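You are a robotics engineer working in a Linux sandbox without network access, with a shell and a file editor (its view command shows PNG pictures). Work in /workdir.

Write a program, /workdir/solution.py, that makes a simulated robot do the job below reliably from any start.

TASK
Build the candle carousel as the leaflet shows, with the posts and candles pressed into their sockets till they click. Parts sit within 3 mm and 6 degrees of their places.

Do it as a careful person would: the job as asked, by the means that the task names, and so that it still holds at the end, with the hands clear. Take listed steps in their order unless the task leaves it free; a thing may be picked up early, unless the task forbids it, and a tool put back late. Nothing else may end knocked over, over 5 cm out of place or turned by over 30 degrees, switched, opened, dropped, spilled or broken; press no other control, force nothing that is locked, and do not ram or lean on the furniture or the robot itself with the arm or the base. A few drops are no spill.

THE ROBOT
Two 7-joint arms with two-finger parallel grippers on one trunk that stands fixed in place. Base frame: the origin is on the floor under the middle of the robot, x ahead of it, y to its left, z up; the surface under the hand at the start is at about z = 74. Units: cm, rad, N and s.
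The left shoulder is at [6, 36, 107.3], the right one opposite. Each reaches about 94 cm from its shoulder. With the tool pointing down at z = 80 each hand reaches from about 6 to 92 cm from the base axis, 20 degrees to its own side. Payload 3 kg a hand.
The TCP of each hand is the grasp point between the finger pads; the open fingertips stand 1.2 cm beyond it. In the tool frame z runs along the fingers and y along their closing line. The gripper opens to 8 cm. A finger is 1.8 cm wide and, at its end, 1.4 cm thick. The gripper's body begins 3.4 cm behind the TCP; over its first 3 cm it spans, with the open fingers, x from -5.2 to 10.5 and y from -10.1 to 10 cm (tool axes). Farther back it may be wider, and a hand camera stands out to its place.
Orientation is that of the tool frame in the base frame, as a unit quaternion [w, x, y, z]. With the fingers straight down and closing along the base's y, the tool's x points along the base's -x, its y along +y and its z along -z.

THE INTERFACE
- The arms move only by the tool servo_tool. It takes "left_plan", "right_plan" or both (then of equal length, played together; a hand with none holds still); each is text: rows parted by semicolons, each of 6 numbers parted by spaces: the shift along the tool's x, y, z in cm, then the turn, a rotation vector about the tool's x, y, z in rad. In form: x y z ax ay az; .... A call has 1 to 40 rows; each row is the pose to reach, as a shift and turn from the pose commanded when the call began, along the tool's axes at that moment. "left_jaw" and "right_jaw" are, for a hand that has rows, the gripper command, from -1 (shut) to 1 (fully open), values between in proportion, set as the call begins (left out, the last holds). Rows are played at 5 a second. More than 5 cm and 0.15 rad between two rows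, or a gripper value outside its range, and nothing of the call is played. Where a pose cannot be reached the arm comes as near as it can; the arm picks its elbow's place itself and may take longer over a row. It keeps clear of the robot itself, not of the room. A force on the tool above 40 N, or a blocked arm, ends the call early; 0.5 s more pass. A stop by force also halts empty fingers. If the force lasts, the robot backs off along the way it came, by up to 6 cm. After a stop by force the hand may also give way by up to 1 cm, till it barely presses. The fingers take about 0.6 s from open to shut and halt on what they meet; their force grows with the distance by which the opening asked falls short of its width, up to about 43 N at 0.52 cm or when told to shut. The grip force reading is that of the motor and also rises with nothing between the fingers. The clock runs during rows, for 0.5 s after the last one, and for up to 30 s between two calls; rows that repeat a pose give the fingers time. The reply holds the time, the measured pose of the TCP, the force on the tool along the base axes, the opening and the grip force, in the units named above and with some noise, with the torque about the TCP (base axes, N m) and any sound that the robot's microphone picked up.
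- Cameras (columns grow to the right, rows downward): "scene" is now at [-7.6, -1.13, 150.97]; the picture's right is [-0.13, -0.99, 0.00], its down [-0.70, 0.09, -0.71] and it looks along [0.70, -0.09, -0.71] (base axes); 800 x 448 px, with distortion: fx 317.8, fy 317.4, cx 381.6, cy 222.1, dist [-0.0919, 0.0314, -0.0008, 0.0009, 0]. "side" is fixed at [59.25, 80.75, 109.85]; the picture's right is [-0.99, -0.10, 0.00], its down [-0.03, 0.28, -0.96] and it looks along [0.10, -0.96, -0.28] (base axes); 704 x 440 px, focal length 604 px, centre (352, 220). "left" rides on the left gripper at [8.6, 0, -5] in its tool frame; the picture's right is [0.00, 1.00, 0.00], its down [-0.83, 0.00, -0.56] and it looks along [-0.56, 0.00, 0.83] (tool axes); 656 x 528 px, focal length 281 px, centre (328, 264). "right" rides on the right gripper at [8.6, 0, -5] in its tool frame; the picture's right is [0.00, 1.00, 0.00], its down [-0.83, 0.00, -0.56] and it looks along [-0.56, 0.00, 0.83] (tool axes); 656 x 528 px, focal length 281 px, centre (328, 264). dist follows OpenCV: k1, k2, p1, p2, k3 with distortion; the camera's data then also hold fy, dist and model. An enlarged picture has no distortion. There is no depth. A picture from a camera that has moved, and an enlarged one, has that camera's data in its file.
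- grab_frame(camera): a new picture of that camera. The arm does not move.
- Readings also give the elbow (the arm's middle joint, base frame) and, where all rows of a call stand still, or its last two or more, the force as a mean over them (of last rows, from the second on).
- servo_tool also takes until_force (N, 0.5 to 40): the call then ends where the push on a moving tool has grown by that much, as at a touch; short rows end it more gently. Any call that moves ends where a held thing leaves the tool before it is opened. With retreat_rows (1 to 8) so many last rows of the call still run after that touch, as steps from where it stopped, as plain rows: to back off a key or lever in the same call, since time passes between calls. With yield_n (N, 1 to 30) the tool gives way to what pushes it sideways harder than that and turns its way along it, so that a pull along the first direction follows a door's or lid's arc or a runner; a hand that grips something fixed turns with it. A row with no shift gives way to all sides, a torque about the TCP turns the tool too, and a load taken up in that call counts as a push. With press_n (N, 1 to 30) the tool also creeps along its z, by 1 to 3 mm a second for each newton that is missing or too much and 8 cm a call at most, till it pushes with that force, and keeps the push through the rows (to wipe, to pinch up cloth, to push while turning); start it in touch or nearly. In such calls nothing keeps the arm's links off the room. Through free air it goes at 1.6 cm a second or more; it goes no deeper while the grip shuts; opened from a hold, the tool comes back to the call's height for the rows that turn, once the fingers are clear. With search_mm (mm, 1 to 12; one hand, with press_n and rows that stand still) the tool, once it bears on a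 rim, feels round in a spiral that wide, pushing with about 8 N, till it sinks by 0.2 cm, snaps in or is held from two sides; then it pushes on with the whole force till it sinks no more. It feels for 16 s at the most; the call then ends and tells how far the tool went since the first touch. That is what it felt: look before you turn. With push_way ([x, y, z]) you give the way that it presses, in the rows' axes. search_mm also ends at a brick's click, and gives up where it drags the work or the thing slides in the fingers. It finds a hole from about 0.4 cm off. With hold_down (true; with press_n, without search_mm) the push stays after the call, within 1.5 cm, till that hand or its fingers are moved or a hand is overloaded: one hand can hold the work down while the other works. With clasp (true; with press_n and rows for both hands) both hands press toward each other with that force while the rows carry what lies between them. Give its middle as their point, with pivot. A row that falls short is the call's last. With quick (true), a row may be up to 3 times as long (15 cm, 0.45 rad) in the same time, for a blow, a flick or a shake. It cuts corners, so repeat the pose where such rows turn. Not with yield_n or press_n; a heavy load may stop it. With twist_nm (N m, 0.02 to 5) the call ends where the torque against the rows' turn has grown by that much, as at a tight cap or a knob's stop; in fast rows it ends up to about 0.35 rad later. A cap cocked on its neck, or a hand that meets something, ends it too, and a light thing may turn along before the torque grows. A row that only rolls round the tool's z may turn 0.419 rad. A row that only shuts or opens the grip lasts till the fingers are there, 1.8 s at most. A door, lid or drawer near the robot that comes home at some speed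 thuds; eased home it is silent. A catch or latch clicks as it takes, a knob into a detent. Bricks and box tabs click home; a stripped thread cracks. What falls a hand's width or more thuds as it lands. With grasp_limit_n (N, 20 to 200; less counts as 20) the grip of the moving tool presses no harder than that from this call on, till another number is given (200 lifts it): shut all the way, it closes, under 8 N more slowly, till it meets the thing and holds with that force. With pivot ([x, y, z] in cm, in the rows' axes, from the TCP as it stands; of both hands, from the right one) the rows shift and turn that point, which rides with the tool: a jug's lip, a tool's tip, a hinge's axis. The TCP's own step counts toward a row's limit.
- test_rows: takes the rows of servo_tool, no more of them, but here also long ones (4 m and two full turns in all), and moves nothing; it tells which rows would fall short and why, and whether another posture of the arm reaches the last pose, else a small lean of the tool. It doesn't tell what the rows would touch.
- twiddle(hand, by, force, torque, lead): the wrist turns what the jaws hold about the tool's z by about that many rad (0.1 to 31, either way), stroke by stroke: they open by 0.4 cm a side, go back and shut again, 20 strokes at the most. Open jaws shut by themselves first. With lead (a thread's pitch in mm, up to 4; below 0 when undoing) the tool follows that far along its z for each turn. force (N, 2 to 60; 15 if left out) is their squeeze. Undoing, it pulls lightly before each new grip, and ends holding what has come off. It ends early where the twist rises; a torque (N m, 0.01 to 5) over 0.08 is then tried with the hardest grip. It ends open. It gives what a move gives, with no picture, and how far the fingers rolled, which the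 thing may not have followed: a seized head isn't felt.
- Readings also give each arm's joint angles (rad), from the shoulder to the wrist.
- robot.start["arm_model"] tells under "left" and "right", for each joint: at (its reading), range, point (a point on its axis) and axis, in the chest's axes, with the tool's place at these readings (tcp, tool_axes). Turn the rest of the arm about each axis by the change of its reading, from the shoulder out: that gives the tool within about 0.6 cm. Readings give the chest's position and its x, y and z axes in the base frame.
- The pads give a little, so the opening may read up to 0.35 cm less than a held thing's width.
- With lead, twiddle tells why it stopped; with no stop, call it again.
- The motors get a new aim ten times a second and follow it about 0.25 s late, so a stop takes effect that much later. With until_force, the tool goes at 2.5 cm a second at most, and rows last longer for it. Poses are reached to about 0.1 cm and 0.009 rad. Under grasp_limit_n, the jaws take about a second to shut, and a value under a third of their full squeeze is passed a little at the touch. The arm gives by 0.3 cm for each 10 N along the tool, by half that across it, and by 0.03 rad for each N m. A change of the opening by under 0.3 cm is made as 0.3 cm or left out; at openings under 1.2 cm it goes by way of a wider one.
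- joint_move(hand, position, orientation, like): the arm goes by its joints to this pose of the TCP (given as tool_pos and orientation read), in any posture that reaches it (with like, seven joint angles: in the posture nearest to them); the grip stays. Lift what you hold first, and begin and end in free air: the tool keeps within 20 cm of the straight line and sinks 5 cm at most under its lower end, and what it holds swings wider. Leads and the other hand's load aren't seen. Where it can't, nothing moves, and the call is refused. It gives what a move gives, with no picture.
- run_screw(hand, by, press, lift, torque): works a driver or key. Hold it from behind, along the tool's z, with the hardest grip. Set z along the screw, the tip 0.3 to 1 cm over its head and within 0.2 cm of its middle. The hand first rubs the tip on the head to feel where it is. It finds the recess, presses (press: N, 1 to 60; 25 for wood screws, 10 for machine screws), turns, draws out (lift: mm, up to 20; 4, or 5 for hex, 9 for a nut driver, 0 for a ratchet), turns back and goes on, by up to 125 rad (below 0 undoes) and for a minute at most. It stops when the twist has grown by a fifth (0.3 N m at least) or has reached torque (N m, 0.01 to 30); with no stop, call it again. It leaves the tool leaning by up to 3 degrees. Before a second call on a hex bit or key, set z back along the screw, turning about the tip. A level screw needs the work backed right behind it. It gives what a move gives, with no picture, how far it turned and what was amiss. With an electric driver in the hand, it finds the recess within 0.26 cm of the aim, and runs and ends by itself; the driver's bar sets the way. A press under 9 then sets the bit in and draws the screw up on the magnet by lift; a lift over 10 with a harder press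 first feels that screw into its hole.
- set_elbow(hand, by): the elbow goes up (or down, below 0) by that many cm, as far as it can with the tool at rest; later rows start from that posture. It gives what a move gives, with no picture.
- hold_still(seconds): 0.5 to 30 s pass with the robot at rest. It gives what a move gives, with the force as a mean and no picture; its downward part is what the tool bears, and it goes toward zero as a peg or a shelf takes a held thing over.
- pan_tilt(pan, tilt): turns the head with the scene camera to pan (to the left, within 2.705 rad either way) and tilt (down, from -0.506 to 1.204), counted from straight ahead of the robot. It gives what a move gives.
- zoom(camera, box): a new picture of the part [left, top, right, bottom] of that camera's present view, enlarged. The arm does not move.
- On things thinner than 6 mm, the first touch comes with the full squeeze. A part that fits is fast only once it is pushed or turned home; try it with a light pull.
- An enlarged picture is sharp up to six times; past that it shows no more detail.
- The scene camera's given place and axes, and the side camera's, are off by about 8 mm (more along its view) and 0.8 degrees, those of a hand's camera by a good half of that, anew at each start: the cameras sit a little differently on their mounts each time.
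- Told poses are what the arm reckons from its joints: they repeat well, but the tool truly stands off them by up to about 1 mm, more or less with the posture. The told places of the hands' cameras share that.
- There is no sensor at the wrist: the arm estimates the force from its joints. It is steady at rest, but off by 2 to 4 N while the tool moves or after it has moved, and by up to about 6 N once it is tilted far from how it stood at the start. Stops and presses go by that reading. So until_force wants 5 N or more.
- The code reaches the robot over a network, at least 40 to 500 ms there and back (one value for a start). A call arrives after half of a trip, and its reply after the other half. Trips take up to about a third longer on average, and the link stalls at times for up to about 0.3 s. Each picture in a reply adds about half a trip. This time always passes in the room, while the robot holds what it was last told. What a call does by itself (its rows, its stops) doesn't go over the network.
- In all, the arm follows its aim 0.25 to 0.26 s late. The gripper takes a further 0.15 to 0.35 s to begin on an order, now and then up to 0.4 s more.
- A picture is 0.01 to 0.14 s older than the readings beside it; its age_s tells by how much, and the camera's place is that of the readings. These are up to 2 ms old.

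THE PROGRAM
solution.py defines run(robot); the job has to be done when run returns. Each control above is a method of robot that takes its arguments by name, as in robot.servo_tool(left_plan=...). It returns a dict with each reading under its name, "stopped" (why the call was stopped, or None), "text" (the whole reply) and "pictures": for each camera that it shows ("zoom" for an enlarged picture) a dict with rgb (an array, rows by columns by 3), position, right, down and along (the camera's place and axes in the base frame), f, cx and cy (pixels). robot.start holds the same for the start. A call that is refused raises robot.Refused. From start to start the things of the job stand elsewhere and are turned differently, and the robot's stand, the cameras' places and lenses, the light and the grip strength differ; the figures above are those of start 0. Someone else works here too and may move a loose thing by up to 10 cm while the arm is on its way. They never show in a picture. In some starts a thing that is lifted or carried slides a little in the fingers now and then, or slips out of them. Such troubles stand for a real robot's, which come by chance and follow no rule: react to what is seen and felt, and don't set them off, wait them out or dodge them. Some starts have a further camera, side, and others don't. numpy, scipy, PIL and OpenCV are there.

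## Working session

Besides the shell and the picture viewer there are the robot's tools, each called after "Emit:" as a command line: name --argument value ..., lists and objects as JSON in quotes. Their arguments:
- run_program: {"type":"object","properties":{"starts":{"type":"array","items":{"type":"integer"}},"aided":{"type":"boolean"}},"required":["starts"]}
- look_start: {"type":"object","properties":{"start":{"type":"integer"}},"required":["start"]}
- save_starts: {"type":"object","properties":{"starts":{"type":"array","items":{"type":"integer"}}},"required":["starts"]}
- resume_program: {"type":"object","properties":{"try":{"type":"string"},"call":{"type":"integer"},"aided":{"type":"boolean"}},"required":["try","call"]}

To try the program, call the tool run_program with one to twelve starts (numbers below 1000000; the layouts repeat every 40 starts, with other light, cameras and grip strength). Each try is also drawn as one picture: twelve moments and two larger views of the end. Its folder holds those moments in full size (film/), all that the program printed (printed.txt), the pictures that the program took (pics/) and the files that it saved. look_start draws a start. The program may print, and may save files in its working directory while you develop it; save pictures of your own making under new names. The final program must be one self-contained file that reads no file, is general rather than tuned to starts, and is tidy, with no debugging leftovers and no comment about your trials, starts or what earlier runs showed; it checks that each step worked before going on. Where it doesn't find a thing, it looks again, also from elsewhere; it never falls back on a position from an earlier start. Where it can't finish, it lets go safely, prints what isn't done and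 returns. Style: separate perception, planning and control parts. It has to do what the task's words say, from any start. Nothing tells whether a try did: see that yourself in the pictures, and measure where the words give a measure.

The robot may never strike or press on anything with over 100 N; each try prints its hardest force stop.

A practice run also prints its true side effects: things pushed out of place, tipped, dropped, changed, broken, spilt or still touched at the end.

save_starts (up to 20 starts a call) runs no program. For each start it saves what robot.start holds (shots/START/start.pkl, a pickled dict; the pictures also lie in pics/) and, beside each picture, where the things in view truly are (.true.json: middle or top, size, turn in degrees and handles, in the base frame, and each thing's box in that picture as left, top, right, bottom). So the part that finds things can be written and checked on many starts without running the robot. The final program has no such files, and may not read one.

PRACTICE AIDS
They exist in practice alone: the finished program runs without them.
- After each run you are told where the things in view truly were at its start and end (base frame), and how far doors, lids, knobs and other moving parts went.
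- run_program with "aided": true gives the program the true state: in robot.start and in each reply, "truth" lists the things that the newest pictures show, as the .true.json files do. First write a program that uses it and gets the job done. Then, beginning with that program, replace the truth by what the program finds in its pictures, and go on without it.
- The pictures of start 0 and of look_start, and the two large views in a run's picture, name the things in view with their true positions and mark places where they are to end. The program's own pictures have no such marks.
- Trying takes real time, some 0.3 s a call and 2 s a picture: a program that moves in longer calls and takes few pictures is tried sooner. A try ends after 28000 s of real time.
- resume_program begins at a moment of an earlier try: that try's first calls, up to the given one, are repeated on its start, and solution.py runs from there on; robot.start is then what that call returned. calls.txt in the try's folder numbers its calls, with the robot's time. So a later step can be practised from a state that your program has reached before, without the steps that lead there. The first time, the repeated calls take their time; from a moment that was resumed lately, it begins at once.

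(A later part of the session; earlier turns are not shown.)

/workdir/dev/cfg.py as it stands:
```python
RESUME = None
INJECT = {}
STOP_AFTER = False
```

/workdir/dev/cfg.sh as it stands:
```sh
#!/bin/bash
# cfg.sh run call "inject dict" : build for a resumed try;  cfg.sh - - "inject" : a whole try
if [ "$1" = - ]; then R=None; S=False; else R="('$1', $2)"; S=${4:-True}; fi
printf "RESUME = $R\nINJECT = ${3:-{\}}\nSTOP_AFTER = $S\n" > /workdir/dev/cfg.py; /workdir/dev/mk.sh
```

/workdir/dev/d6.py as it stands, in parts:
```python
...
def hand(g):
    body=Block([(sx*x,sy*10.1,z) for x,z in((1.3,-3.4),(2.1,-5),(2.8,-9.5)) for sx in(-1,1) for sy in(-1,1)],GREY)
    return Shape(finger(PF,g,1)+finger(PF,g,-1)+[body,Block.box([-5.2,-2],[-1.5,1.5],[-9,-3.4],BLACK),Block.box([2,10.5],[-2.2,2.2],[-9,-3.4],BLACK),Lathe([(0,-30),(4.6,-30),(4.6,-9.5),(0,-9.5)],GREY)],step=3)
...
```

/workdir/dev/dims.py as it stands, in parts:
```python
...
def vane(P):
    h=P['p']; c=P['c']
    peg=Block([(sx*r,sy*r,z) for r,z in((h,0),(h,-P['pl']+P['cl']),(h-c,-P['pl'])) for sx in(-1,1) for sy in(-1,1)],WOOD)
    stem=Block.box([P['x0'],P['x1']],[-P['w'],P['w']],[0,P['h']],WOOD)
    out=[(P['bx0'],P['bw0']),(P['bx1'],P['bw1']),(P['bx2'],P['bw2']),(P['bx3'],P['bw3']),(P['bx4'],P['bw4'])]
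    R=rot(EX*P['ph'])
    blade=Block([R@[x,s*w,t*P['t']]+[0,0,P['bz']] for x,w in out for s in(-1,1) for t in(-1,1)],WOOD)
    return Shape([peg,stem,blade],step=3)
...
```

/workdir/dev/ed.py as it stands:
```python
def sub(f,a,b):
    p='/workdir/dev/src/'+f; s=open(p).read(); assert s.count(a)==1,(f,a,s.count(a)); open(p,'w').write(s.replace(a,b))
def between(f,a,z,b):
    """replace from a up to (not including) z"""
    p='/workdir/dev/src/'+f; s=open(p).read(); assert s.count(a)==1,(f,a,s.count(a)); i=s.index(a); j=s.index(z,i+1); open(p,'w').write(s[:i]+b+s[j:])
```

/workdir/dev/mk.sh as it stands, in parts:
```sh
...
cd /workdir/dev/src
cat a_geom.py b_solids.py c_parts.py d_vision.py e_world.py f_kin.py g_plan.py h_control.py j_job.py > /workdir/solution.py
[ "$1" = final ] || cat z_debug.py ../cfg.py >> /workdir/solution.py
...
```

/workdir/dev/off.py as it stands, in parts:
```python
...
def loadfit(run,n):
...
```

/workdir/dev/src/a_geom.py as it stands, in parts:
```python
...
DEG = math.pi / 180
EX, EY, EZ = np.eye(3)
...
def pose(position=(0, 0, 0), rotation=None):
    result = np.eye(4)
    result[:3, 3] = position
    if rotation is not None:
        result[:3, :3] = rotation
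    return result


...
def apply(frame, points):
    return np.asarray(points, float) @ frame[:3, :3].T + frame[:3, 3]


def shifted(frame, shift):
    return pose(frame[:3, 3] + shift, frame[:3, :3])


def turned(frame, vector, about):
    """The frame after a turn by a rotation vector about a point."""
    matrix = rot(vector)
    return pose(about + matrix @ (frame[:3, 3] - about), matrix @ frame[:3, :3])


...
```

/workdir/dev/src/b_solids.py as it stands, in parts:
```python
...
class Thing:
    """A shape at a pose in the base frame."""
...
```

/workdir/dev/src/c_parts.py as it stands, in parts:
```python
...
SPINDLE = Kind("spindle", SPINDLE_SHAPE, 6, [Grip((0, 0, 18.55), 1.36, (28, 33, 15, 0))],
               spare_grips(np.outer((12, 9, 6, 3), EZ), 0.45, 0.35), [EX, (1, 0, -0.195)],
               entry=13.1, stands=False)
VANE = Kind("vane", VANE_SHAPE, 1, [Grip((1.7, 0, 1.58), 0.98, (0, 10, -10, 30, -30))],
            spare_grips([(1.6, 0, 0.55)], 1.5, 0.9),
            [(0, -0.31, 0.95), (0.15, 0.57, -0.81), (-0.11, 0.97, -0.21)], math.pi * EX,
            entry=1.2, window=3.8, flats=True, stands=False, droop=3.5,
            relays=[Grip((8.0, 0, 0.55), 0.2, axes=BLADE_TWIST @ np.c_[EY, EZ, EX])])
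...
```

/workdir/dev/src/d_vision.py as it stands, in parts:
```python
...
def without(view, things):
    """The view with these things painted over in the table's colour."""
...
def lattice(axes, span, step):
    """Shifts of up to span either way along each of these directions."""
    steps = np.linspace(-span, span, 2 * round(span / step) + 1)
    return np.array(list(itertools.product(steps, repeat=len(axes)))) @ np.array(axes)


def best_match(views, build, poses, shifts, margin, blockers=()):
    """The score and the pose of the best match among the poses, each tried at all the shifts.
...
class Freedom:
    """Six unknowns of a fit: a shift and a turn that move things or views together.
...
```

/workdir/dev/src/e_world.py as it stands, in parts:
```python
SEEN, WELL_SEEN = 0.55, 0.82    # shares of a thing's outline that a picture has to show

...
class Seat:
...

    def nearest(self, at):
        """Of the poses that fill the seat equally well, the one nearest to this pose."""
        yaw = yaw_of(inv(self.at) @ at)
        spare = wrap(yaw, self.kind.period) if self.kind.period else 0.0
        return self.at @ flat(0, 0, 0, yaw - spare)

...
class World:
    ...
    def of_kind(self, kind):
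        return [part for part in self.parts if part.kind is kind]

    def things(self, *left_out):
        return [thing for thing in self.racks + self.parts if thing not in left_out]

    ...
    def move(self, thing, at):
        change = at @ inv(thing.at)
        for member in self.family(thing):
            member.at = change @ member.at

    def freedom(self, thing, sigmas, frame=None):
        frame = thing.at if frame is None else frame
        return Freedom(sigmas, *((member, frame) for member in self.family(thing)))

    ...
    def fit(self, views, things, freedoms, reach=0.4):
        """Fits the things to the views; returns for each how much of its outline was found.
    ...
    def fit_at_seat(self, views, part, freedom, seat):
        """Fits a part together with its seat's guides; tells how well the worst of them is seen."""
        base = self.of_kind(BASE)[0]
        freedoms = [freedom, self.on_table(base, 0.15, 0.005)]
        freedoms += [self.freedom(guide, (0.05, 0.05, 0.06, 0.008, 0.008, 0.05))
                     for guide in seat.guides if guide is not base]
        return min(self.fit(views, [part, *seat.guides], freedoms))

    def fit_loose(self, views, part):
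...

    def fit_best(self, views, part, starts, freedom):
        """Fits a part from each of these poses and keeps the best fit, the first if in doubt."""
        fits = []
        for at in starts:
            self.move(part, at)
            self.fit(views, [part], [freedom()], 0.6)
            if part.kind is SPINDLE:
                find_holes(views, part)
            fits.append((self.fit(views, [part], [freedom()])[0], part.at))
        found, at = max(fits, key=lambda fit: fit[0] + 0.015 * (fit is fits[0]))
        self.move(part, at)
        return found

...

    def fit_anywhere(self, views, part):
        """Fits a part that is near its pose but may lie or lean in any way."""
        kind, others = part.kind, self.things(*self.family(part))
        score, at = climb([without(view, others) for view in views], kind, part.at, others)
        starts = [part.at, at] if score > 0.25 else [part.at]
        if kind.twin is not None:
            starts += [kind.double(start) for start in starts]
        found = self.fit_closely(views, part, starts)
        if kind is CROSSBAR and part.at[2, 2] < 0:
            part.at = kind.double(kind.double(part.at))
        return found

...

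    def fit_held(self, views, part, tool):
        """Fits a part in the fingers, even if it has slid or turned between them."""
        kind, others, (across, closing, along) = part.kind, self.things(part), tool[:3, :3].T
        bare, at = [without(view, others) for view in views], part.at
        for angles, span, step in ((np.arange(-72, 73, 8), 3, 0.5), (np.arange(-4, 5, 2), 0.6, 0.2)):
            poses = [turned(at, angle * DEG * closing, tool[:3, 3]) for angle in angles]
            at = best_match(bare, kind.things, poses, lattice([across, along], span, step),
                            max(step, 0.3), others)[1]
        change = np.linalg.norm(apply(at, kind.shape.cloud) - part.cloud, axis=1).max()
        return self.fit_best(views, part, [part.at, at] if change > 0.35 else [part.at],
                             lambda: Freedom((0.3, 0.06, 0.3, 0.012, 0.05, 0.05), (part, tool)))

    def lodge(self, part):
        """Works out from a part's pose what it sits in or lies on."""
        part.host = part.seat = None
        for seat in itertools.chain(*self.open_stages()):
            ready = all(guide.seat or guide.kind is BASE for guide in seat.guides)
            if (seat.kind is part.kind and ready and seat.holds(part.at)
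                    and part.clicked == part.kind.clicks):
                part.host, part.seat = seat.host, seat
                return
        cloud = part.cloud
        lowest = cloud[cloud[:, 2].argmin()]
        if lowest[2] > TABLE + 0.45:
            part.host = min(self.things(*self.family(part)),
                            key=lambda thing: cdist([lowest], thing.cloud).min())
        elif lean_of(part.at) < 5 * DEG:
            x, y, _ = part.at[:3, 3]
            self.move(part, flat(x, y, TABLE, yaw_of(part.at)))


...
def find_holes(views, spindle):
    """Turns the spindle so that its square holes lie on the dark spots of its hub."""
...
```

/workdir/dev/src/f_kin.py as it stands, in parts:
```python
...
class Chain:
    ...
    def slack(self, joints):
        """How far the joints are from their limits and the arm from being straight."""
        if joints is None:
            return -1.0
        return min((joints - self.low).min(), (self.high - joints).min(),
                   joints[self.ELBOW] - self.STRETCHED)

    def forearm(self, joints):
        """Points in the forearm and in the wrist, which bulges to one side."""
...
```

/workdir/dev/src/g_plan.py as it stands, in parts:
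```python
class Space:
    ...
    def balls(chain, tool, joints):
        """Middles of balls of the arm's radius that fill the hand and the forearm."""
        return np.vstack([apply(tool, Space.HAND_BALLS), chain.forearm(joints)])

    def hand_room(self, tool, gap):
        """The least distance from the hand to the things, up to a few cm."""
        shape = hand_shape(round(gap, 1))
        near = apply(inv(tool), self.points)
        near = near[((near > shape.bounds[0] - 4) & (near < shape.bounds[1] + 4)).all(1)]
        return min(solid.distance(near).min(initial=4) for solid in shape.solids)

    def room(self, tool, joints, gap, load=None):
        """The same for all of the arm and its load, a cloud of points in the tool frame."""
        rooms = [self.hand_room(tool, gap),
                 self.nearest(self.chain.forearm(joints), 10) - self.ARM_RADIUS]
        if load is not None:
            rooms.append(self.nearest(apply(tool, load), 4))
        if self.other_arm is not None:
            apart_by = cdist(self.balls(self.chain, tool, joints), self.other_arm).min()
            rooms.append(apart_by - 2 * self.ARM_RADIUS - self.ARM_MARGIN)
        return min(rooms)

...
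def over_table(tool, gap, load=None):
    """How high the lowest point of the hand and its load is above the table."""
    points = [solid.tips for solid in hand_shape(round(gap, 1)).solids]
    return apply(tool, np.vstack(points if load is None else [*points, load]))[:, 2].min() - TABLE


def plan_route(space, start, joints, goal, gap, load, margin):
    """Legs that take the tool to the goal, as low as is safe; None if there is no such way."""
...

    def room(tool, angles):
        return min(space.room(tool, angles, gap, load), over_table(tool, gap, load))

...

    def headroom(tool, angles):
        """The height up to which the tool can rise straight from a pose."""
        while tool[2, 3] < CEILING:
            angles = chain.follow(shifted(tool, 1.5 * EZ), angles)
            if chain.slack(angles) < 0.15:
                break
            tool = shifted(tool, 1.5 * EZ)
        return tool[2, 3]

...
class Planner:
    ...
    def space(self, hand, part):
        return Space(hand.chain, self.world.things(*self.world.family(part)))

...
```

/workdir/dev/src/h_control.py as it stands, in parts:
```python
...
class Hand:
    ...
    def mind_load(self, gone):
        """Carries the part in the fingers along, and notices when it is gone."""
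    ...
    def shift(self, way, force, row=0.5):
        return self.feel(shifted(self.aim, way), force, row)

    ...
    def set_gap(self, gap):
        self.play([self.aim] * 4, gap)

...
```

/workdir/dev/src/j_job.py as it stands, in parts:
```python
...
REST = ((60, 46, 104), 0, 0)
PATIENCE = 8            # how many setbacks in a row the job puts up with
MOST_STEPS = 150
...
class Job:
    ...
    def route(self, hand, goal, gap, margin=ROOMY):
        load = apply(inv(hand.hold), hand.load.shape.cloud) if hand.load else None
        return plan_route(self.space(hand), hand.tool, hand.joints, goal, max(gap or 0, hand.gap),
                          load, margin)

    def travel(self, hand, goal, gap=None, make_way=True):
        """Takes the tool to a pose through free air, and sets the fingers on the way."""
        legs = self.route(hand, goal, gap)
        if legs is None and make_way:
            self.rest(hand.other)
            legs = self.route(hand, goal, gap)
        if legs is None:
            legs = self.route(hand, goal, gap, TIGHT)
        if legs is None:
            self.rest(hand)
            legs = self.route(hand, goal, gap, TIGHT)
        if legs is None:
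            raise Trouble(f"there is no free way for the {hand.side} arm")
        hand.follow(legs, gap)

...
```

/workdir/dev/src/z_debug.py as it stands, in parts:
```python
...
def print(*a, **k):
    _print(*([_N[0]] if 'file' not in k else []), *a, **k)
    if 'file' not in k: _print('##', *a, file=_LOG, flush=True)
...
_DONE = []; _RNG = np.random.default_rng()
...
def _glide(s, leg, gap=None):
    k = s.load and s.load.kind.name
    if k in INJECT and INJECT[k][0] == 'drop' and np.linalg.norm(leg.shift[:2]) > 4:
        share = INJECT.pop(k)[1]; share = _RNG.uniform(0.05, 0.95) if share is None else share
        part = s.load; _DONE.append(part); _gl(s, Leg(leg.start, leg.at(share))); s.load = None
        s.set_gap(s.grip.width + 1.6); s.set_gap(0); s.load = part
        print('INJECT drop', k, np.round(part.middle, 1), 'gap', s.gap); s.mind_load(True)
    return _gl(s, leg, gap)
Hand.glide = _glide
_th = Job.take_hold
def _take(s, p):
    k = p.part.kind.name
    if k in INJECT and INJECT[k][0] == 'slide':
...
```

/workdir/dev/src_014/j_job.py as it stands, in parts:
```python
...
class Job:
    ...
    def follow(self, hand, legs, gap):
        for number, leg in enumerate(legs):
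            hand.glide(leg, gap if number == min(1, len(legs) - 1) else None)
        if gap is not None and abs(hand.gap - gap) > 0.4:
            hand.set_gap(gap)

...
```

View /workdir/view/a.png

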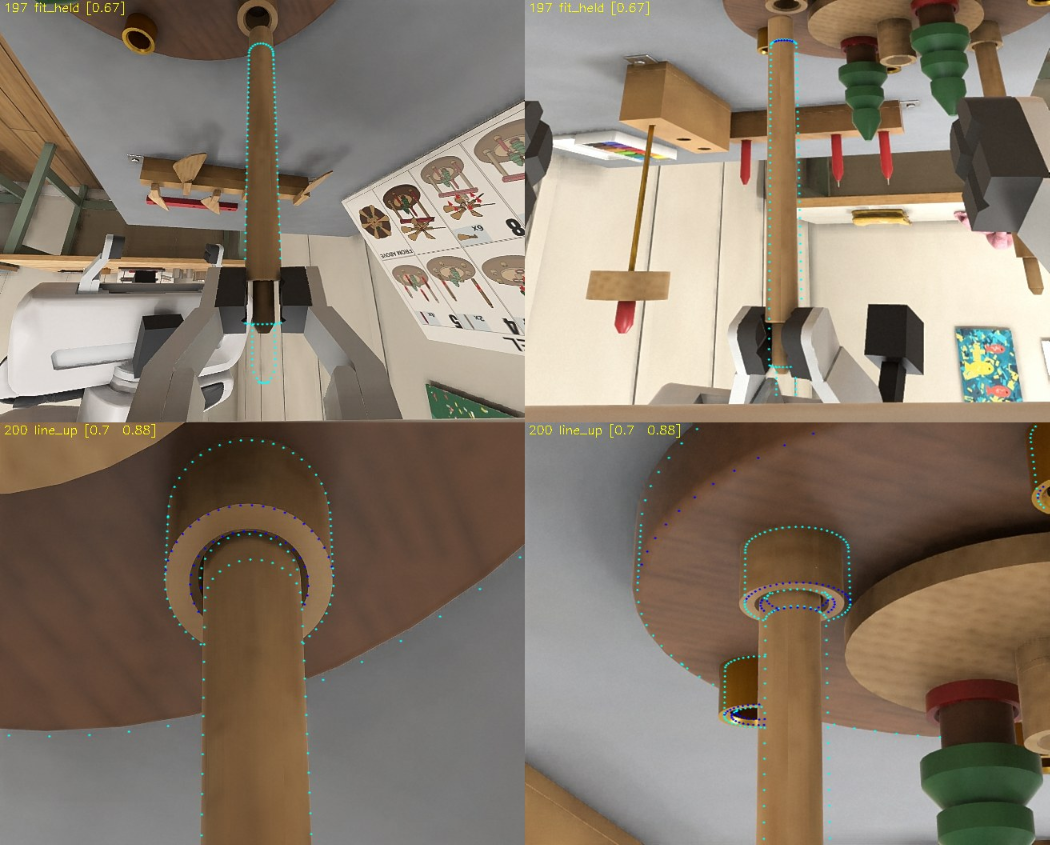

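```bash
cd /workdir/dev; python3 - <<'E'
exec(open('ed.py').read())
sub('e_world.py','''        return min(self.fit(views, [part, *seat.guides], freedoms))
''','''        # The vanes that sit in the hub show how it is turned when they hide its holes.
        marks = [vane for vane in self.of_kind(VANE) if vane.host in seat.guides and vane != part]
        found = self.fit(views, [part, *seat.guides, *marks], freedoms)
        return min(found[:1 + len(seat.guides)])
''')
between('e_world.py','    def fit_best','    def fit_anywhere','''    def fit_best(self, views, part, starts, freedom, doubt=0.015):
        """Fits a part from each of these poses and keeps the best fit, the first if in doubt."""
        fits = []
        for at in starts:
            self.move(part, at)
            self.fit(views, [part], [freedom()], 0.6)
            if part.kind is SPINDLE:
                find_holes(views, part)
            fits.append((self.fit(views, [part], [freedom()])[0], part.at))
        found, at = max(fits, key=lambda fit: fit[0] + doubt * (fit is fits[0]))
        self.move(part, at)
        return found

    def fit_along(self, views, part, starts, freedom):
        """Like fit_best; then tries a poor fit farther along the part, which its sides allow."""
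        found = self.fit_best(views, part, starts, freedom)
        if found < 0.88:
            starts = [part.at @ pose(step * part.kind.long_axis)
                      for step in (0, -0.7, 0.7, -1.4, 1.4, -2.1, 2.1)]
            found = self.fit_best(views, part, starts, freedom, 0.04)
        return found

    def fit_closely(self, views, part, starts=None):
        """Fits a part that may be a little off in any way."""
        return self.fit_along(views, part, starts or [part.at],
                              lambda: self.freedom(part, [0.3] * 3 + [0.1] * 3, pose(part.middle)))

''')
between('e_world.py','        for angles, span, step in ((np.arange(-72','    def lodge','''        for most, turn, span, step in ((72, 8, 3, 0.5), (4, 2, 0.6, 0.2)):
            poses = [turned(at, angle * DEG * closing, tool[:3, 3])
                     for angle in range(-most, most + 1, turn)]
            at = best_match(bare, kind.things, poses, lattice([across, along], span, step),
                            max(step, 0.3), others)[1]
        change = np.linalg.norm(apply(at, kind.shape.cloud) - part.cloud, axis=1).max()
        return self.fit_along(views, part, [part.at, at] if change > 0.35 else [part.at],
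                              lambda: Freedom((0.3, 0.06, 0.3, 0.012, 0.05, 0.05), (part, tool)))

''')
between('g_plan.py','    def room(self, tool, joints','    def nearest','''    def rooms(self, tool, joints, gap, load=None):
        """The same for the hand, the forearm, the load (a cloud of points in the tool frame) and
        the other arm."""
        rooms = np.full(4, 4.0)
        rooms[0] = self.hand_room(tool, gap)
        rooms[1] = self.nearest(self.chain.forearm(joints), 10) - self.ARM_RADIUS
        if load is not None:
            rooms[2] = self.nearest(apply(tool, load), 4)
        if self.other_arm is not None:
            apart_by = cdist(self.balls(self.chain, tool, joints), self.other_arm).min()
            rooms[3] = apart_by - 2 * self.ARM_RADIUS - self.ARM_MARGIN
        return rooms

    def room(self, tool, joints, gap, load=None):
        return self.rooms(tool, joints, gap, load).min()

''')
between('g_plan.py','    def room(tool, angles):','    def headroom','''    def rooms(tool, angles):
        return np.r_[space.rooms(tool, angles, gap, load), over_table(tool, gap, load)]

    ends = [(end, np.minimum(rooms(end, angles) - 0.2, margin - 0.45))
            for end, angles in ((start, joints), (goal, end_joints))]

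    def needed(tool):
        """Near its ends, and straight above them, a route may be as tight as they are."""
        return np.min([least + 0.3 * math.dist(tool[:2, 3], end[:2, 3])
                       + 1.5 * np.linalg.norm(tool[:3, :3] - end[:3, :3])
                       for end, least in ends], axis=0).clip(max=margin)

    def passable(legs, need):
        angles, least_slack = joints, min(0.06, chain.slack(joints) - 0.02)
        for tool in (tool for leg in legs for tool in leg.poses(2.5, 0.2)):
            angles = chain.follow(tool, angles)
            if chain.slack(angles) < least_slack or (rooms(tool, angles) < need(tool)).any():
                return False
        return True

''')
between('j_job.py','''        load = apply(inv(hand.hold), hand.load.shape.cloud) if''','''    def travel''','''        load = None
        if hand.load:
            cloud = hand.load.cloud
            load = apply(inv(hand.tool), np.vstack([cloud, cloud - SAG * EZ]))
        return plan_route(self.space(hand), hand.tool, hand.joints, goal, max(gap or 0, hand.gap),
                          load, margin)

''')
sub('j_job.py','''PATIENCE = 8 ''','''SAG = 1.2               # how far a carried part may hang lower than is thought
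PATIENCE = 8 ''')
E
cat > t6.py <<'E'
"""fit_held from wrong priors"""
exec(open('/workdir/dev/off.py').read())
import re
rng=np.random.default_rng(int(sys.argv[2])); run=sys.argv[1]; L=open(f'/workdir/runs/{run}/log.txt').read().split('\n'); n=0; ns=[]
for l in L:
    m=re.match(r'(\d+) t=',l)
    if m: n=int(m.group(1))
    if 'FIT fit_held' in l and n not in ns: ns.append(n)
for n in ns:
    w,V,T,d=loadfit(run,n); p=T[0]; p.host=None; tool=d['views'][0]['hands'][0]
    st=pickle.load(open(sorted(glob.glob(f'/workdir/runs/{run}/state_*'))[0],'rb'))
    s0=w.fit_held(V,p,tool); ref=Thing(p.shape,p.at); out=[]
    for k in range(4):
        sl=rng.uniform(0.5,2.2)*(k!=1); an=rng.uniform(5,25)*rng.choice([-1,1])*(k in(1,2))
        p.at=turned(shifted(ref.at,sl*EZ),an*DEG*tool[:3,1],tool[:3,3]); t0=time.time(); s=w.fit_held(V,p,tool)
        e=cKDTree(ref.cloud).query(p.cloud)[0].max(); out.append('ok' if e<0.35 else f'BAD({sl:.1f},{an:.0f}: {s:.2f} {e:.1f})')
    print(n,p.kind.name,'%.2f'%s0,*out,'%.1fs'%(time.time()-t0))
E
(python3 t6.py 023_start6 0 > /tmp/f1 &  python3 t6.py 023_start19 1 > /tmp/f2; wait); paste /tmp/f1 /tmp/f2
```

```text
65 turntable 0.88 ok ok BAD(2.1,17: 0.20 6.7) ok 0.7s	66 turntable 0.19 BAD(1.4,-0: 0.23 4.5) BAD(0.0,-11: 0.18 0.4) BAD(1.2,-22: 0.15 1.3) BAD(1.4,-0: 0.23 4.6) 1.2s
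99 tree 0.39 BAD(1.9,-0: 0.40 0.6) BAD(0.0,20: 0.39 0.5) BAD(0.8,-22: 0.39 0.7) BAD(1.0,0: 0.39 1.1) 1.1s	91 tree 0.84 BAD(1.8,0: 0.38 2.0) ok BAD(1.3,-8: 0.38 2.4) ok 1.1s
130 tree 0.34 BAD(0.5,-0: 0.39 1.2) ok BAD(1.2,25: 0.83 1.9) ok 1.1s	119 tree 0.35 ok ok ok ok 1.1s
156 post 0.92 ok ok ok ok 0.8s	143 post 0.90 ok ok ok ok 0.8s
197 post 0.95 ok ok ok ok 0.7s	168 post 0.93 ok ok ok ok 0.6s
236 candle 0.95 ok ok ok ok 0.5s	195 candle 0.59 BAD(1.7,0: 0.74 4.6) BAD(0.0,-9: 0.63 3.7) BAD(0.6,22: 0.65 3.3) BAD(2.0,0: 0.56 1.7) 1.0s
267 candle 0.92 ok ok ok ok 0.5s	226 candle 0.91 ok ok ok ok 0.6s
293 candle 0.95 ok ok ok ok 0.5s	259 candle 0.97 ok ok ok ok 0.5s
319 candle 0.91 ok ok ok ok 0.5s	291 candle 0.90 ok ok ok ok 0.5s
347 crossbar 0.86 ok ok ok ok 0.8s	318 crossbar 0.90 ok ok ok ok 0.4s
375 spindle 0.94 ok ok ok ok 0.9s	341 spindle 0.94 ok ok ok ok 0.7s
403 vane 0.94 BAD(1.5,0: 0.35 6.1) ok BAD(1.4,-24: 0.52 8.8) BAD(1.9,-0: 0.56 9.9) 1.0s	369 vane 0.91 ok ok ok ok 0.7s
434 vane 0.90 ok ok ok ok 0.7s	395 vane 0.82 ok ok ok ok 1.0s
464 vane 0.88 ok ok ok BAD(2.1,0: 0.35 2.9) 1.0s	426 vane 0.26 BAD(1.0,-0: 0.31 2.6) BAD(0.0,21: 0.18 1.9) BAD(1.8,-17: 0.41 2.6) BAD(1.7,0: 0.37 3.0) 0.9s
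488 vane 0.87 ok ok ok ok 1.1s	451 vane 0.82 ok ok ok ok 1.1s
515 vane 0.87 ok ok BAD(1.7,24: 0.26 2.2) ok 1.1s	475 vane 0.87 BAD(2.1,0: 0.29 2.3) ok ok ok 1.0s
521 vane 0.88 BAD(1.1,-0: 0.41 6.2) ok ok BAD(2.0,0: 0.39 5.1) 1.0s	500 vane 0.88 ok ok ok ok 1.2s
546 vane 0.87 ok ok ok ok 1.2s	
552 vane 0.84 ok ok ok ok 1.2s	
```

```bash
cd /workdir/dev; python3 - <<'E'
exec(open('ed.py').read())
between('e_world.py','    def fit_held','    def lodge','''    def fit_held(self, views, part, tool):
        """Fits a part in the fingers, even if it has slid or turned between them."""
        def freedom():
            return Freedom((0.3, 0.06, 0.3, 0.012, 0.05, 0.05), (part, tool))

        def swung(at, degrees):
            return turned(at, degrees * DEG * tool[:3, 1], tool[:3, 3])

        before = at = part.at
        found = self.fit_best(views, part, [before], freedom)
        if found > CLEARLY_SEEN:
            return found
        others = self.things(part)
        bare = [without(view, others) for view in views]
        for most, turn, span, step in ((72, 8, 3, 0.5), (4, 2, 0.6, 0.2)):
            poses = [swung(at, degrees) for degrees in range(-most, most + 1, turn)]
            at = best_match(bare, part.kind.things, poses, lattice(tool[:3, :3].T[::2], span, step),
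                            max(step, 0.3), others)[1]
        slid = [swung(shifted(before, -drop * EZ), degrees) for drop in (0, 0.7, 1.4, 2.1)
                for degrees in (0, -10, 10, -20, 20)]
        return self.fit_along(views, part, [part.at, at, *slid[1:]], freedom)

''')
sub('e_world.py','''SEEN, WELL_SEEN = 0.55, 0.82    # shares of a thing's outline that a picture has to show''','''SEEN, WELL_SEEN, CLEARLY_SEEN = 0.55, 0.82, 0.88    # shares of a thing's outline that are found''')
sub('e_world.py','if found < 0.88:','if found < CLEARLY_SEEN:')
sub('e_world.py','starts, freedom, doubt=0.015):','starts, freedom, doubt=0.03):')
sub('e_world.py','starts, freedom, 0.04)','starts, freedom)')
sub('e_world.py','starts, freedom, doubt=0.03):','starts, freedom):')
sub('e_world.py','fit[0] + doubt *','fit[0] + 0.025 *')
s=open('t6.py').read()
s=s.replace("    s0=w.fit_held","    m=min(k for k in map(lambda f:int(f[-7:-4]),glob.glob(f'/workdir/runs/{run}/fit_*.pkl')) if k>n); _,_,T2,d2=loadfit(run,m); p.at=tool@inv(d2['views'][0]['hands'][0])@T2[0].at\n    if d2['who']!='line_up': continue\n    s0=w.fit_held").replace("shifted(ref.at,sl*EZ),an*DEG*tool[:3,1],tool[:3,3])","ref.at,an*DEG*tool[:3,1],tool[:3,3]); p.at=shifted(p.at,sl*EZ)").replace("'%.1fs'","'%.1f'")
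open('t6.py','w').write(s)
E
(python3 t6.py 023_start6 0 > /tmp/f1 &  python3 t6.py 023_start19 1 > /tmp/f2; wait); paste /tmp/f1 /tmp/f2
```

```text
65 turntable 0.88 ok ok ok ok 2.7	66 turntable 0.89 ok ok ok ok 2.7
99 tree 0.86 ok ok ok ok 2.6	91 tree 0.84 ok ok ok ok 2.6
130 tree 0.83 ok ok ok ok 2.6	119 tree 0.80 ok ok ok ok 2.6
156 post 0.92 ok ok ok ok 1.6	143 post 0.90 ok ok ok ok 1.7
197 post 0.95 ok ok ok ok 0.1	168 post 0.93 ok ok ok ok 1.6
236 candle 0.95 ok ok ok ok 0.1	195 candle 0.97 ok ok ok ok 1.6
267 candle 0.92 ok ok ok ok 1.5	226 candle 0.91 ok ok ok ok 1.6
293 candle 0.96 ok ok ok ok 1.5	259 candle 0.97 ok ok ok ok 1.5
319 candle 0.91 ok ok ok ok 0.0	291 candle 0.90 ok ok ok ok 1.4
347 crossbar 0.86 ok ok ok ok 1.8	318 crossbar 0.90 ok ok ok ok 0.0
375 spindle 0.94 ok ok ok ok 0.1	341 spindle 0.94 ok ok ok ok 1.9
403 vane 0.94 ok ok ok ok 1.9	369 vane 0.91 ok ok ok ok 2.0
434 vane 0.90 ok ok ok ok 0.1	395 vane 0.82 ok ok ok ok 2.4
464 vane 0.88 ok ok ok ok 2.1	426 vane 0.82 ok ok ok ok 2.5
488 vane 0.87 ok ok ok ok 2.4	451 vane 0.82 ok ok ok ok 2.3
521 vane 0.88 ok ok ok ok 2.1	475 vane 0.87 ok ok ok ok 2.3
552 vane 0.83 ok ok ok ok 2.4	500 vane 0.88 ok ok ok ok 2.6
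```

```bash
cd /workdir/dev; cat >> src/z_debug.py <<'E'
_pk0 = Job.pick
def _pick(s, p, seats):
    _pk0(s, p, seats); k = p.part.kind.name; h = p.hand
    if k in INJECT and INJECT[k][0] == 'early' and seats[0].guides and _RNG.random() < INJECT[k][1]:
        INJECT.pop(k); a = _RNG.uniform(0, 6.28); r = _RNG.uniform(0.5, 2.0); part = p.part; _DONE.append(part)
        h.shift(_RNG.uniform(0.3, 5) * EZ, 15, 1.0); h.shift(r * np.array([math.cos(a), math.sin(a), 0]), 10)
        h.load = None; h.set_gap(h.grip.width + 1.0); h.set_gap(0); h.load = part
        print('INJECT drop', k, np.round(part.middle, 1), 'gap', h.gap); h.mind_load(True)
Job.pick = _pick
E
(python3 fake.py 0 1 > /tmp/f1 &  python3 fake.py 8 9 > /tmp/f2; wait); cat /tmp/f1 /tmp/f2 | grep -v built; ./cfg.sh - - "{'turntable':('early',1),'tree':('early',.6),'post':('early',.6),'candle':('early',.4),'crossbar':('early',1),'spindle':('early',1),'vane':('early',.3)}"
```

```text
0 calls 293 rows 1868 minslack 0.17 swivel 0.89 worst (3.71, 'vane') site [65. -2.] 22s
1 calls 288 rows 1907 minslack 0.09 swivel 0.78 worst (3.7, 'vane') site [65. -2.] 23s
8 calls 299 rows 2086 minslack 0.08 swivel 1.22 worst (3.69, 'vane') site [65. -2.] 25s
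9 calls 291 rows 1891 minslack 0.17 swivel 0.96 worst (3.67, 'vane') site [65. -3.] 23s
2718 /workdir/solution.py
```

Emit:
run_program --starts '[47,48,49,50]' --aided true

```text
start 47: the program ran to its end; ended at 646 s after 371 calls; force stops 0; side effects: none; picture: runs/024_start47/film.png
truly, at the start (base frame, cm): carousel base middle [79.0, -7.6, 75.8], turned -104.0 degrees; carousel turntable middle [65.7, 18.6, 75.5], turned -55.0 degrees; wooden fir tree middle [83.2, 26.2, 77.1], turned 82.0 degrees; wooden fir tree middle [76.9, 15.0, 77.1], turned 74.0 degrees; carousel crossbar middle [59.7, -5.7, 74.6], turned -97.0 degrees; fan spindle middle [89.1, 12.4, 84.3], turned -90.0 degrees; fan vane middle [64.0, -38.1, 77.7], turned -90.0 degrees; fan vane middle [68.4, -28.8, 77.7], turned 90.0 degrees; fan vane middle [72.8, -38.1, 77.7], turned -90.0 degrees; fan vane middle [77.2, -28.8, 77.7], turned 90.0 degrees; fan vane middle [81.6, -38.1, 77.7], turned -90.0 degrees; fan vane middle [86.0, -28.8, 77.7], turned 90.0 degrees; carousel post middle [89.0, 24.7, 82.4], turned 90.0 degrees; carousel post middle [89.0, 19.3, 82.4], turned 90.0 degrees; small taper candle middle [70.2, 32.0, 78.3], turned 90.0 degrees; small taper candle middle [75.7, 32.0, 78.3], turned 90.0 degrees
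truly, at the end (base frame, cm): carousel base middle [65.6, -1.1, 75.8], turned -43.0 degrees; carousel turntable middle [65.6, -1.1, 78.0], turned -44.0 degrees; wooden fir tree middle [68.1, 1.5, 80.3], turned 101.0 degrees; wooden fir tree middle [63.1, -3.8, 80.3], turned -5.0 degrees; carousel crossbar middle [61.9, 39.9, 74.6], turned -90.0 degrees; fan spindle middle [89.1, 12.4, 84.3], turned -90.0 degrees; fan vane middle [64.0, -38.1, 77.7], turned -90.0 degrees; fan vane middle [68.4, -28.8, 77.7], turned 90.0 degrees; fan vane middle [72.8, -38.1, 77.7], turned -90.0 degrees; fan vane middle [77.2, -28.8, 77.7], turned 90.0 degrees; fan vane middle [81.6, -38.1, 77.7], turned -90.0 degrees; fan vane middle [86.0, -28.8, 77.7], turned 90.0 degrees; carousel post middle [71.2, -6.3, 83.6], turned 76.0 degrees; carousel post middle [60.1, 4.1, 83.6], turned 92.0 degrees; small taper candle middle [67.0, 7.7, 79.5], turned 32.0 degrees; small taper candle middle [57.0, -3.0, 79.5], turned 91.0 degrees
64 INJECT drop turntable [67.4 18.2 77.8] gap 0.0
64 the turntable slipped out of the fingers
132 INJECT drop tree [81.8 27.3 80.9] gap 0.0
132 the tree slipped out of the fingers
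331 INJECT drop candle [86.6 32.6 85.7] gap 0.0
331 the candle slipped out of the fingers
341 neither hand can take the candle to its place
345 neither hand can take the candle to its place
349 neither hand can take the candle to its place
353 neither hand can take the candle to its place
357 neither hand can take the candle to its place
361 neither hand can take the candle to its place
365 neither hand can take the candle to its place
369 neither hand can take the candle to its place
371 Not done: 1 x candle, 1 x crossbar, 1 x spindle, 6 x vane
371 calls 371 real 327 cpu 58

start 48: the program ran to its end; ended at 2110 s after 873 calls; force stops 0; side effects: none; picture: runs/024_start48/film.png
truly, at the start (base frame, cm): carousel base middle [77.1, -8.4, 75.8], turned -77.0 degrees; carousel turntable middle [63.5, 16.8, 75.5], turned -70.0 degrees; wooden fir tree middle [74.7, 22.6, 77.1], turned 103.0 degrees; wooden fir tree middle [82.1, 14.2, 77.1], turned 64.0 degrees; carousel crossbar middle [57.4, -13.5, 74.6], turned -88.0 degrees; fan spindle middle [89.1, 12.4, 84.3], turned -90.0 degrees; fan vane middle [64.0, -38.1, 77.7], turned -90.0 degrees; fan vane middle [68.4, -28.9, 77.7], turned 90.0 degrees; fan vane middle [72.8, -38.1, 77.7], turned -90.0 degrees; fan vane middle [77.2, -28.9, 77.7], turned 90.0 degrees; fan vane middle [81.6, -38.1, 77.7], turned -90.0 degrees; fan vane middle [86.0, -28.9, 77.7], turned 90.0 degrees; carousel post middle [89.0, 24.7, 82.4], turned 90.0 degrees; carousel post middle [89.0, 19.3, 82.4], turned 90.0 degrees; small taper candle middle [70.2, 32.0, 78.3], turned 90.0 degrees; small taper candle middle [75.7, 32.0, 78.3], turned 90.0 degrees
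truly, at the end (base frame, cm): carousel base middle [66.1, -1.6, 75.8], turned -42.0 degrees; carousel turntable middle [66.2, -1.6, 78.0], turned -43.0 degrees; wooden fir tree middle [68.7, 1.1, 80.3], turned 94.0 degrees; wooden fir tree middle [63.7, -4.3, 80.3], turned 128.0 degrees; carousel crossbar middle [66.1, -1.6, 90.1], turned 138.0 degrees; fan spindle middle [72.1, -11.4, 81.8], turned 96.0 degrees; fan vane middle [64.0, -38.1, 77.7], turned -90.0 degrees; fan vane middle [68.4, -28.9, 77.7], turned 90.0 degrees; fan vane middle [72.8, -38.1, 77.7], turned -90.0 degrees; fan vane middle [77.2, -28.9, 77.7], turned 90.0 degrees; fan vane middle [81.6, -38.1, 77.7], turned -90.0 degrees; fan vane middle [86.0, -28.9, 77.7], turned 90.0 degrees; carousel post middle [71.8, -6.7, 83.6], turned 78.0 degrees; carousel post middle [60.5, 3.4, 83.6], turned 68.0 degrees; small taper candle middle [57.5, -3.7, 79.5], turned 93.0 degrees; small taper candle middle [67.3, 7.1, 79.5], turned 3.0 degrees
64 INJECT drop turntable [64.2 18.6 77.4] gap 0.0
64 the turntable slipped out of the fingers
104 INJECT drop tree [73.  22.9 80.7] gap 0.0
104 the tree slipped out of the fingers
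203 INJECT drop post [88.8 18.8 89.2] gap 0.0
203 the post slipped out of the fingers
221 there is no free way for the left arm
426 INJECT drop crossbar [ 73.9 -58.8  78.6] gap 0.0
426 the crossbar slipped out of the fingers
470 INJECT drop spindle [89.3 11.6 92.8] gap 0.0
470 the spindle slipped out of the fingers
521 not found: spindle
571 not found: spindle
621 not found: spindle
671 not found: spindle
721 not found: spindle
771 not found: spindle
821 not found: spindle
871 not found: spindle
873 Not done: 1 x spindle, 6 x vane
873 calls 873 real 1584 cpu 852

start 49: the program ran to its end; ended at 317 s after 197 calls; force stops 0; side effects: none; picture: runs/024_start49/film.png
truly, at the start (base frame, cm): carousel base middle [80.4, -6.1, 75.8], turned -96.0 degrees; carousel turntable middle [63.4, 15.7, 75.5], turned -81.0 degrees; wooden fir tree middle [78.9, 25.5, 77.1], turned 81.0 degrees; wooden fir tree middle [79.0, 14.6, 77.1], turned 95.0 degrees; carousel crossbar middle [59.0, -9.3, 74.6], turned -95.0 degrees; fan spindle middle [89.1, 12.4, 84.3], turned -90.0 degrees; fan vane middle [64.0, -38.1, 77.7], turned -90.0 degrees; fan vane middle [68.4, -28.8, 77.7], turned 90.0 degrees; fan vane middle [72.8, -38.1, 77.7], turned -90.0 degrees; fan vane middle [77.2, -28.8, 77.7], turned 90.0 degrees; fan vane middle [81.6, -38.1, 77.7], turned -90.0 degrees; fan vane middle [86.0, -28.8, 77.7], turned 90.0 degrees; carousel post middle [89.0, 24.7, 82.4], turned 90.0 degrees; carousel post middle [89.0, 19.3, 82.4], turned 90.0 degrees; small taper candle middle [70.2, 32.0, 78.3], turned 90.0 degrees; small taper candle middle [75.7, 32.0, 78.3], turned 90.0 degrees
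truly, at the end (base frame, cm): carousel base middle [65.6, -2.0, 75.8], turned -43.0 degrees; carousel turntable middle [65.6, -2.0, 78.0], turned -43.0 degrees; wooden fir tree middle [63.1, -4.7, 80.3], turned -36.0 degrees; wooden fir tree middle [68.1, 0.6, 80.3], turned -9.0 degrees; carousel crossbar middle [72.2, -55.9, 74.6], turned 180.0 degrees; fan spindle middle [89.1, 12.4, 84.3], turned -90.0 degrees; fan vane middle [64.0, -38.1, 77.7], turned -90.0 degrees; fan vane middle [68.4, -28.8, 77.7], turned 90.0 degrees; fan vane middle [72.8, -38.1, 77.7], turned -90.0 degrees; fan vane middle [77.2, -28.8, 77.7], turned 90.0 degrees; fan vane middle [81.6, -38.1, 77.7], turned -90.0 degrees; fan vane middle [86.0, -28.8, 77.7], turned 90.0 degrees; carousel post middle [89.0, 24.7, 82.4], turned 91.0 degrees; carousel post middle [88.7, 22.1, 85.6], turned 89.0 degrees; small taper candle middle [70.2, 32.0, 78.3], turned 90.0 degrees; small taper candle middle [75.7, 32.0, 78.3], turned 90.0 degrees
64 INJECT drop turntable [63.  16.1 81.1] gap 0.0
64 the turntable slipped out of the fingers
157 INJECT drop post [89.2 18.7 91.9] gap 0.0
157 the post slipped out of the fingers
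167 neither hand can take the post to its place
171 neither hand can take the post to its place
175 neither hand can take the post to its place
179 neither hand can take the post to its place
183 neither hand can take the post to its place
187 neither hand can take the post to its place
191 neither hand can take the post to its place
195 neither hand can take the post to its place
197 Not done: 2 x post, 4 x candle, 1 x crossbar, 1 x spindle, 6 x vane
197 calls 197 real 192 cpu 50

start 50: the program ran to its end; ended at 1105 s after 508 calls; force stops 0; side effects: none; picture: runs/024_start50/film.png
truly, at the start (base frame, cm): carousel base middle [77.9, -9.8, 75.8], turned -83.0 degrees; carousel turntable middle [65.0, 20.8, 75.5], turned -75.0 degrees; wooden fir tree middle [81.1, 21.8, 77.1], turned 59.0 degrees; wooden fir tree middle [71.5, 8.7, 77.1], turned 59.0 degrees; carousel crossbar middle [61.0, 1.2, 74.6], turned -98.0 degrees; fan spindle middle [89.1, 12.4, 84.3], turned -90.0 degrees; fan vane middle [64.0, -38.1, 77.7], turned -90.0 degrees; fan vane middle [68.4, -28.8, 77.7], turned 90.0 degrees; fan vane middle [72.8, -38.1, 77.7], turned -90.0 degrees; fan vane middle [77.2, -28.8, 77.7], turned 90.0 degrees; fan vane middle [81.6, -38.1, 77.7], turned -90.0 degrees; fan vane middle [86.0, -28.8, 77.7], turned 90.0 degrees; carousel post middle [89.0, 24.7, 82.4], turned 90.0 degrees; carousel post middle [89.0, 19.3, 82.4], turned 90.0 degrees; small taper candle middle [70.2, 32.0, 78.3], turned 90.0 degrees; small taper candle middle [75.7, 32.0, 78.3], turned 90.0 degrees
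truly, at the end (base frame, cm): carousel base middle [65.5, -4.2, 75.8], turned -43.0 degrees; carousel turntable middle [65.5, -4.2, 78.0], turned -40.0 degrees; wooden fir tree middle [67.8, -1.4, 80.3], turned -29.0 degrees; wooden fir tree middle [63.1, -7.0, 80.3], turned 29.0 degrees; carousel crossbar middle [58.1, 38.0, 74.6], turned -90.0 degrees; fan spindle middle [89.1, 12.4, 84.3], turned -90.0 degrees; fan vane middle [64.0, -38.1, 77.7], turned -90.0 degrees; fan vane middle [68.4, -28.8, 77.7], turned 90.0 degrees; fan vane middle [72.8, -38.1, 77.7], turned -90.0 degrees; fan vane middle [77.2, -28.8, 77.7], turned 90.0 degrees; fan vane middle [81.6, -38.1, 77.7], turned -90.0 degrees; fan vane middle [86.0, -28.8, 77.7], turned 90.0 degrees; carousel post middle [89.0, 24.7, 82.4], turned 89.0 degrees; carousel post middle [109.2, 27.7, 74.7], turned -154.0 degrees; small taper candle middle [70.2, 32.0, 78.3], turned 90.0 degrees; small taper candle middle [75.7, 32.0, 78.3], turned 90.0 degrees
65 INJECT drop turntable [64.6 22.6 81.4] gap 0.0
65 the turntable slipped out of the fingers
95 the turntable does not sit right
149 INJECT drop tree [80.4 21.4 79.5] gap 0.0
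149 the tree slipped out of the fingers
196 INJECT drop post [88.9 18.4 91.8] gap 0.0
196 the post slipped out of the fingers
240 not found: post
282 not found: post
324 not found: post
366 not found: post
408 not found: post
450 not found: post
472 the post is not where it was
506 not found: post
508 Not done: 2 x post, 4 x candle, 1 x crossbar, 1 x spindle, 6 x vane
508 calls 508 real 717 cpu 336
```

```bash
cd /workdir/dev && cat mk.sh cfg.sh && wc -l src/* && ./mk.sh final && wc -l ../solution.py && awk 'length>100' ../solution.py | wc -l
```

```text
#!/bin/bash
cd /workdir/dev/src
cat a_geom.py b_solids.py c_parts.py d_vision.py e_world.py f_kin.py g_plan.py h_control.py j_job.py > /workdir/solution.py
[ "$1" = final ] || cat z_debug.py ../cfg.py >> /workdir/solution.py
python3 -m py_compile /workdir/solution.py && wc -l /workdir/solution.py
#!/bin/bash
# cfg.sh run call "inject dict" : build for a resumed try;  cfg.sh - - "inject" : a whole try
if [ "$1" = - ]; then R=None; S=False; else R="('$1', $2)"; S=${4:-True}; fi
printf "RESUME = $R\nINJECT = ${3:-{\}}\nSTOP_AFTER = $S\n" > /workdir/dev/cfg.py; /workdir/dev/mk.sh
   100 src/a_geom.py
   218 src/b_solids.py
   214 src/c_parts.py
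   381 src/d_vision.py
   392 src/e_world.py
   105 src/f_kin.py
   437 src/g_plan.py
   196 src/h_control.py
   518 src/j_job.py
   154 src/z_debug.py
  2715 total
2561 /workdir/solution.py
2561 ../solution.py
1
```

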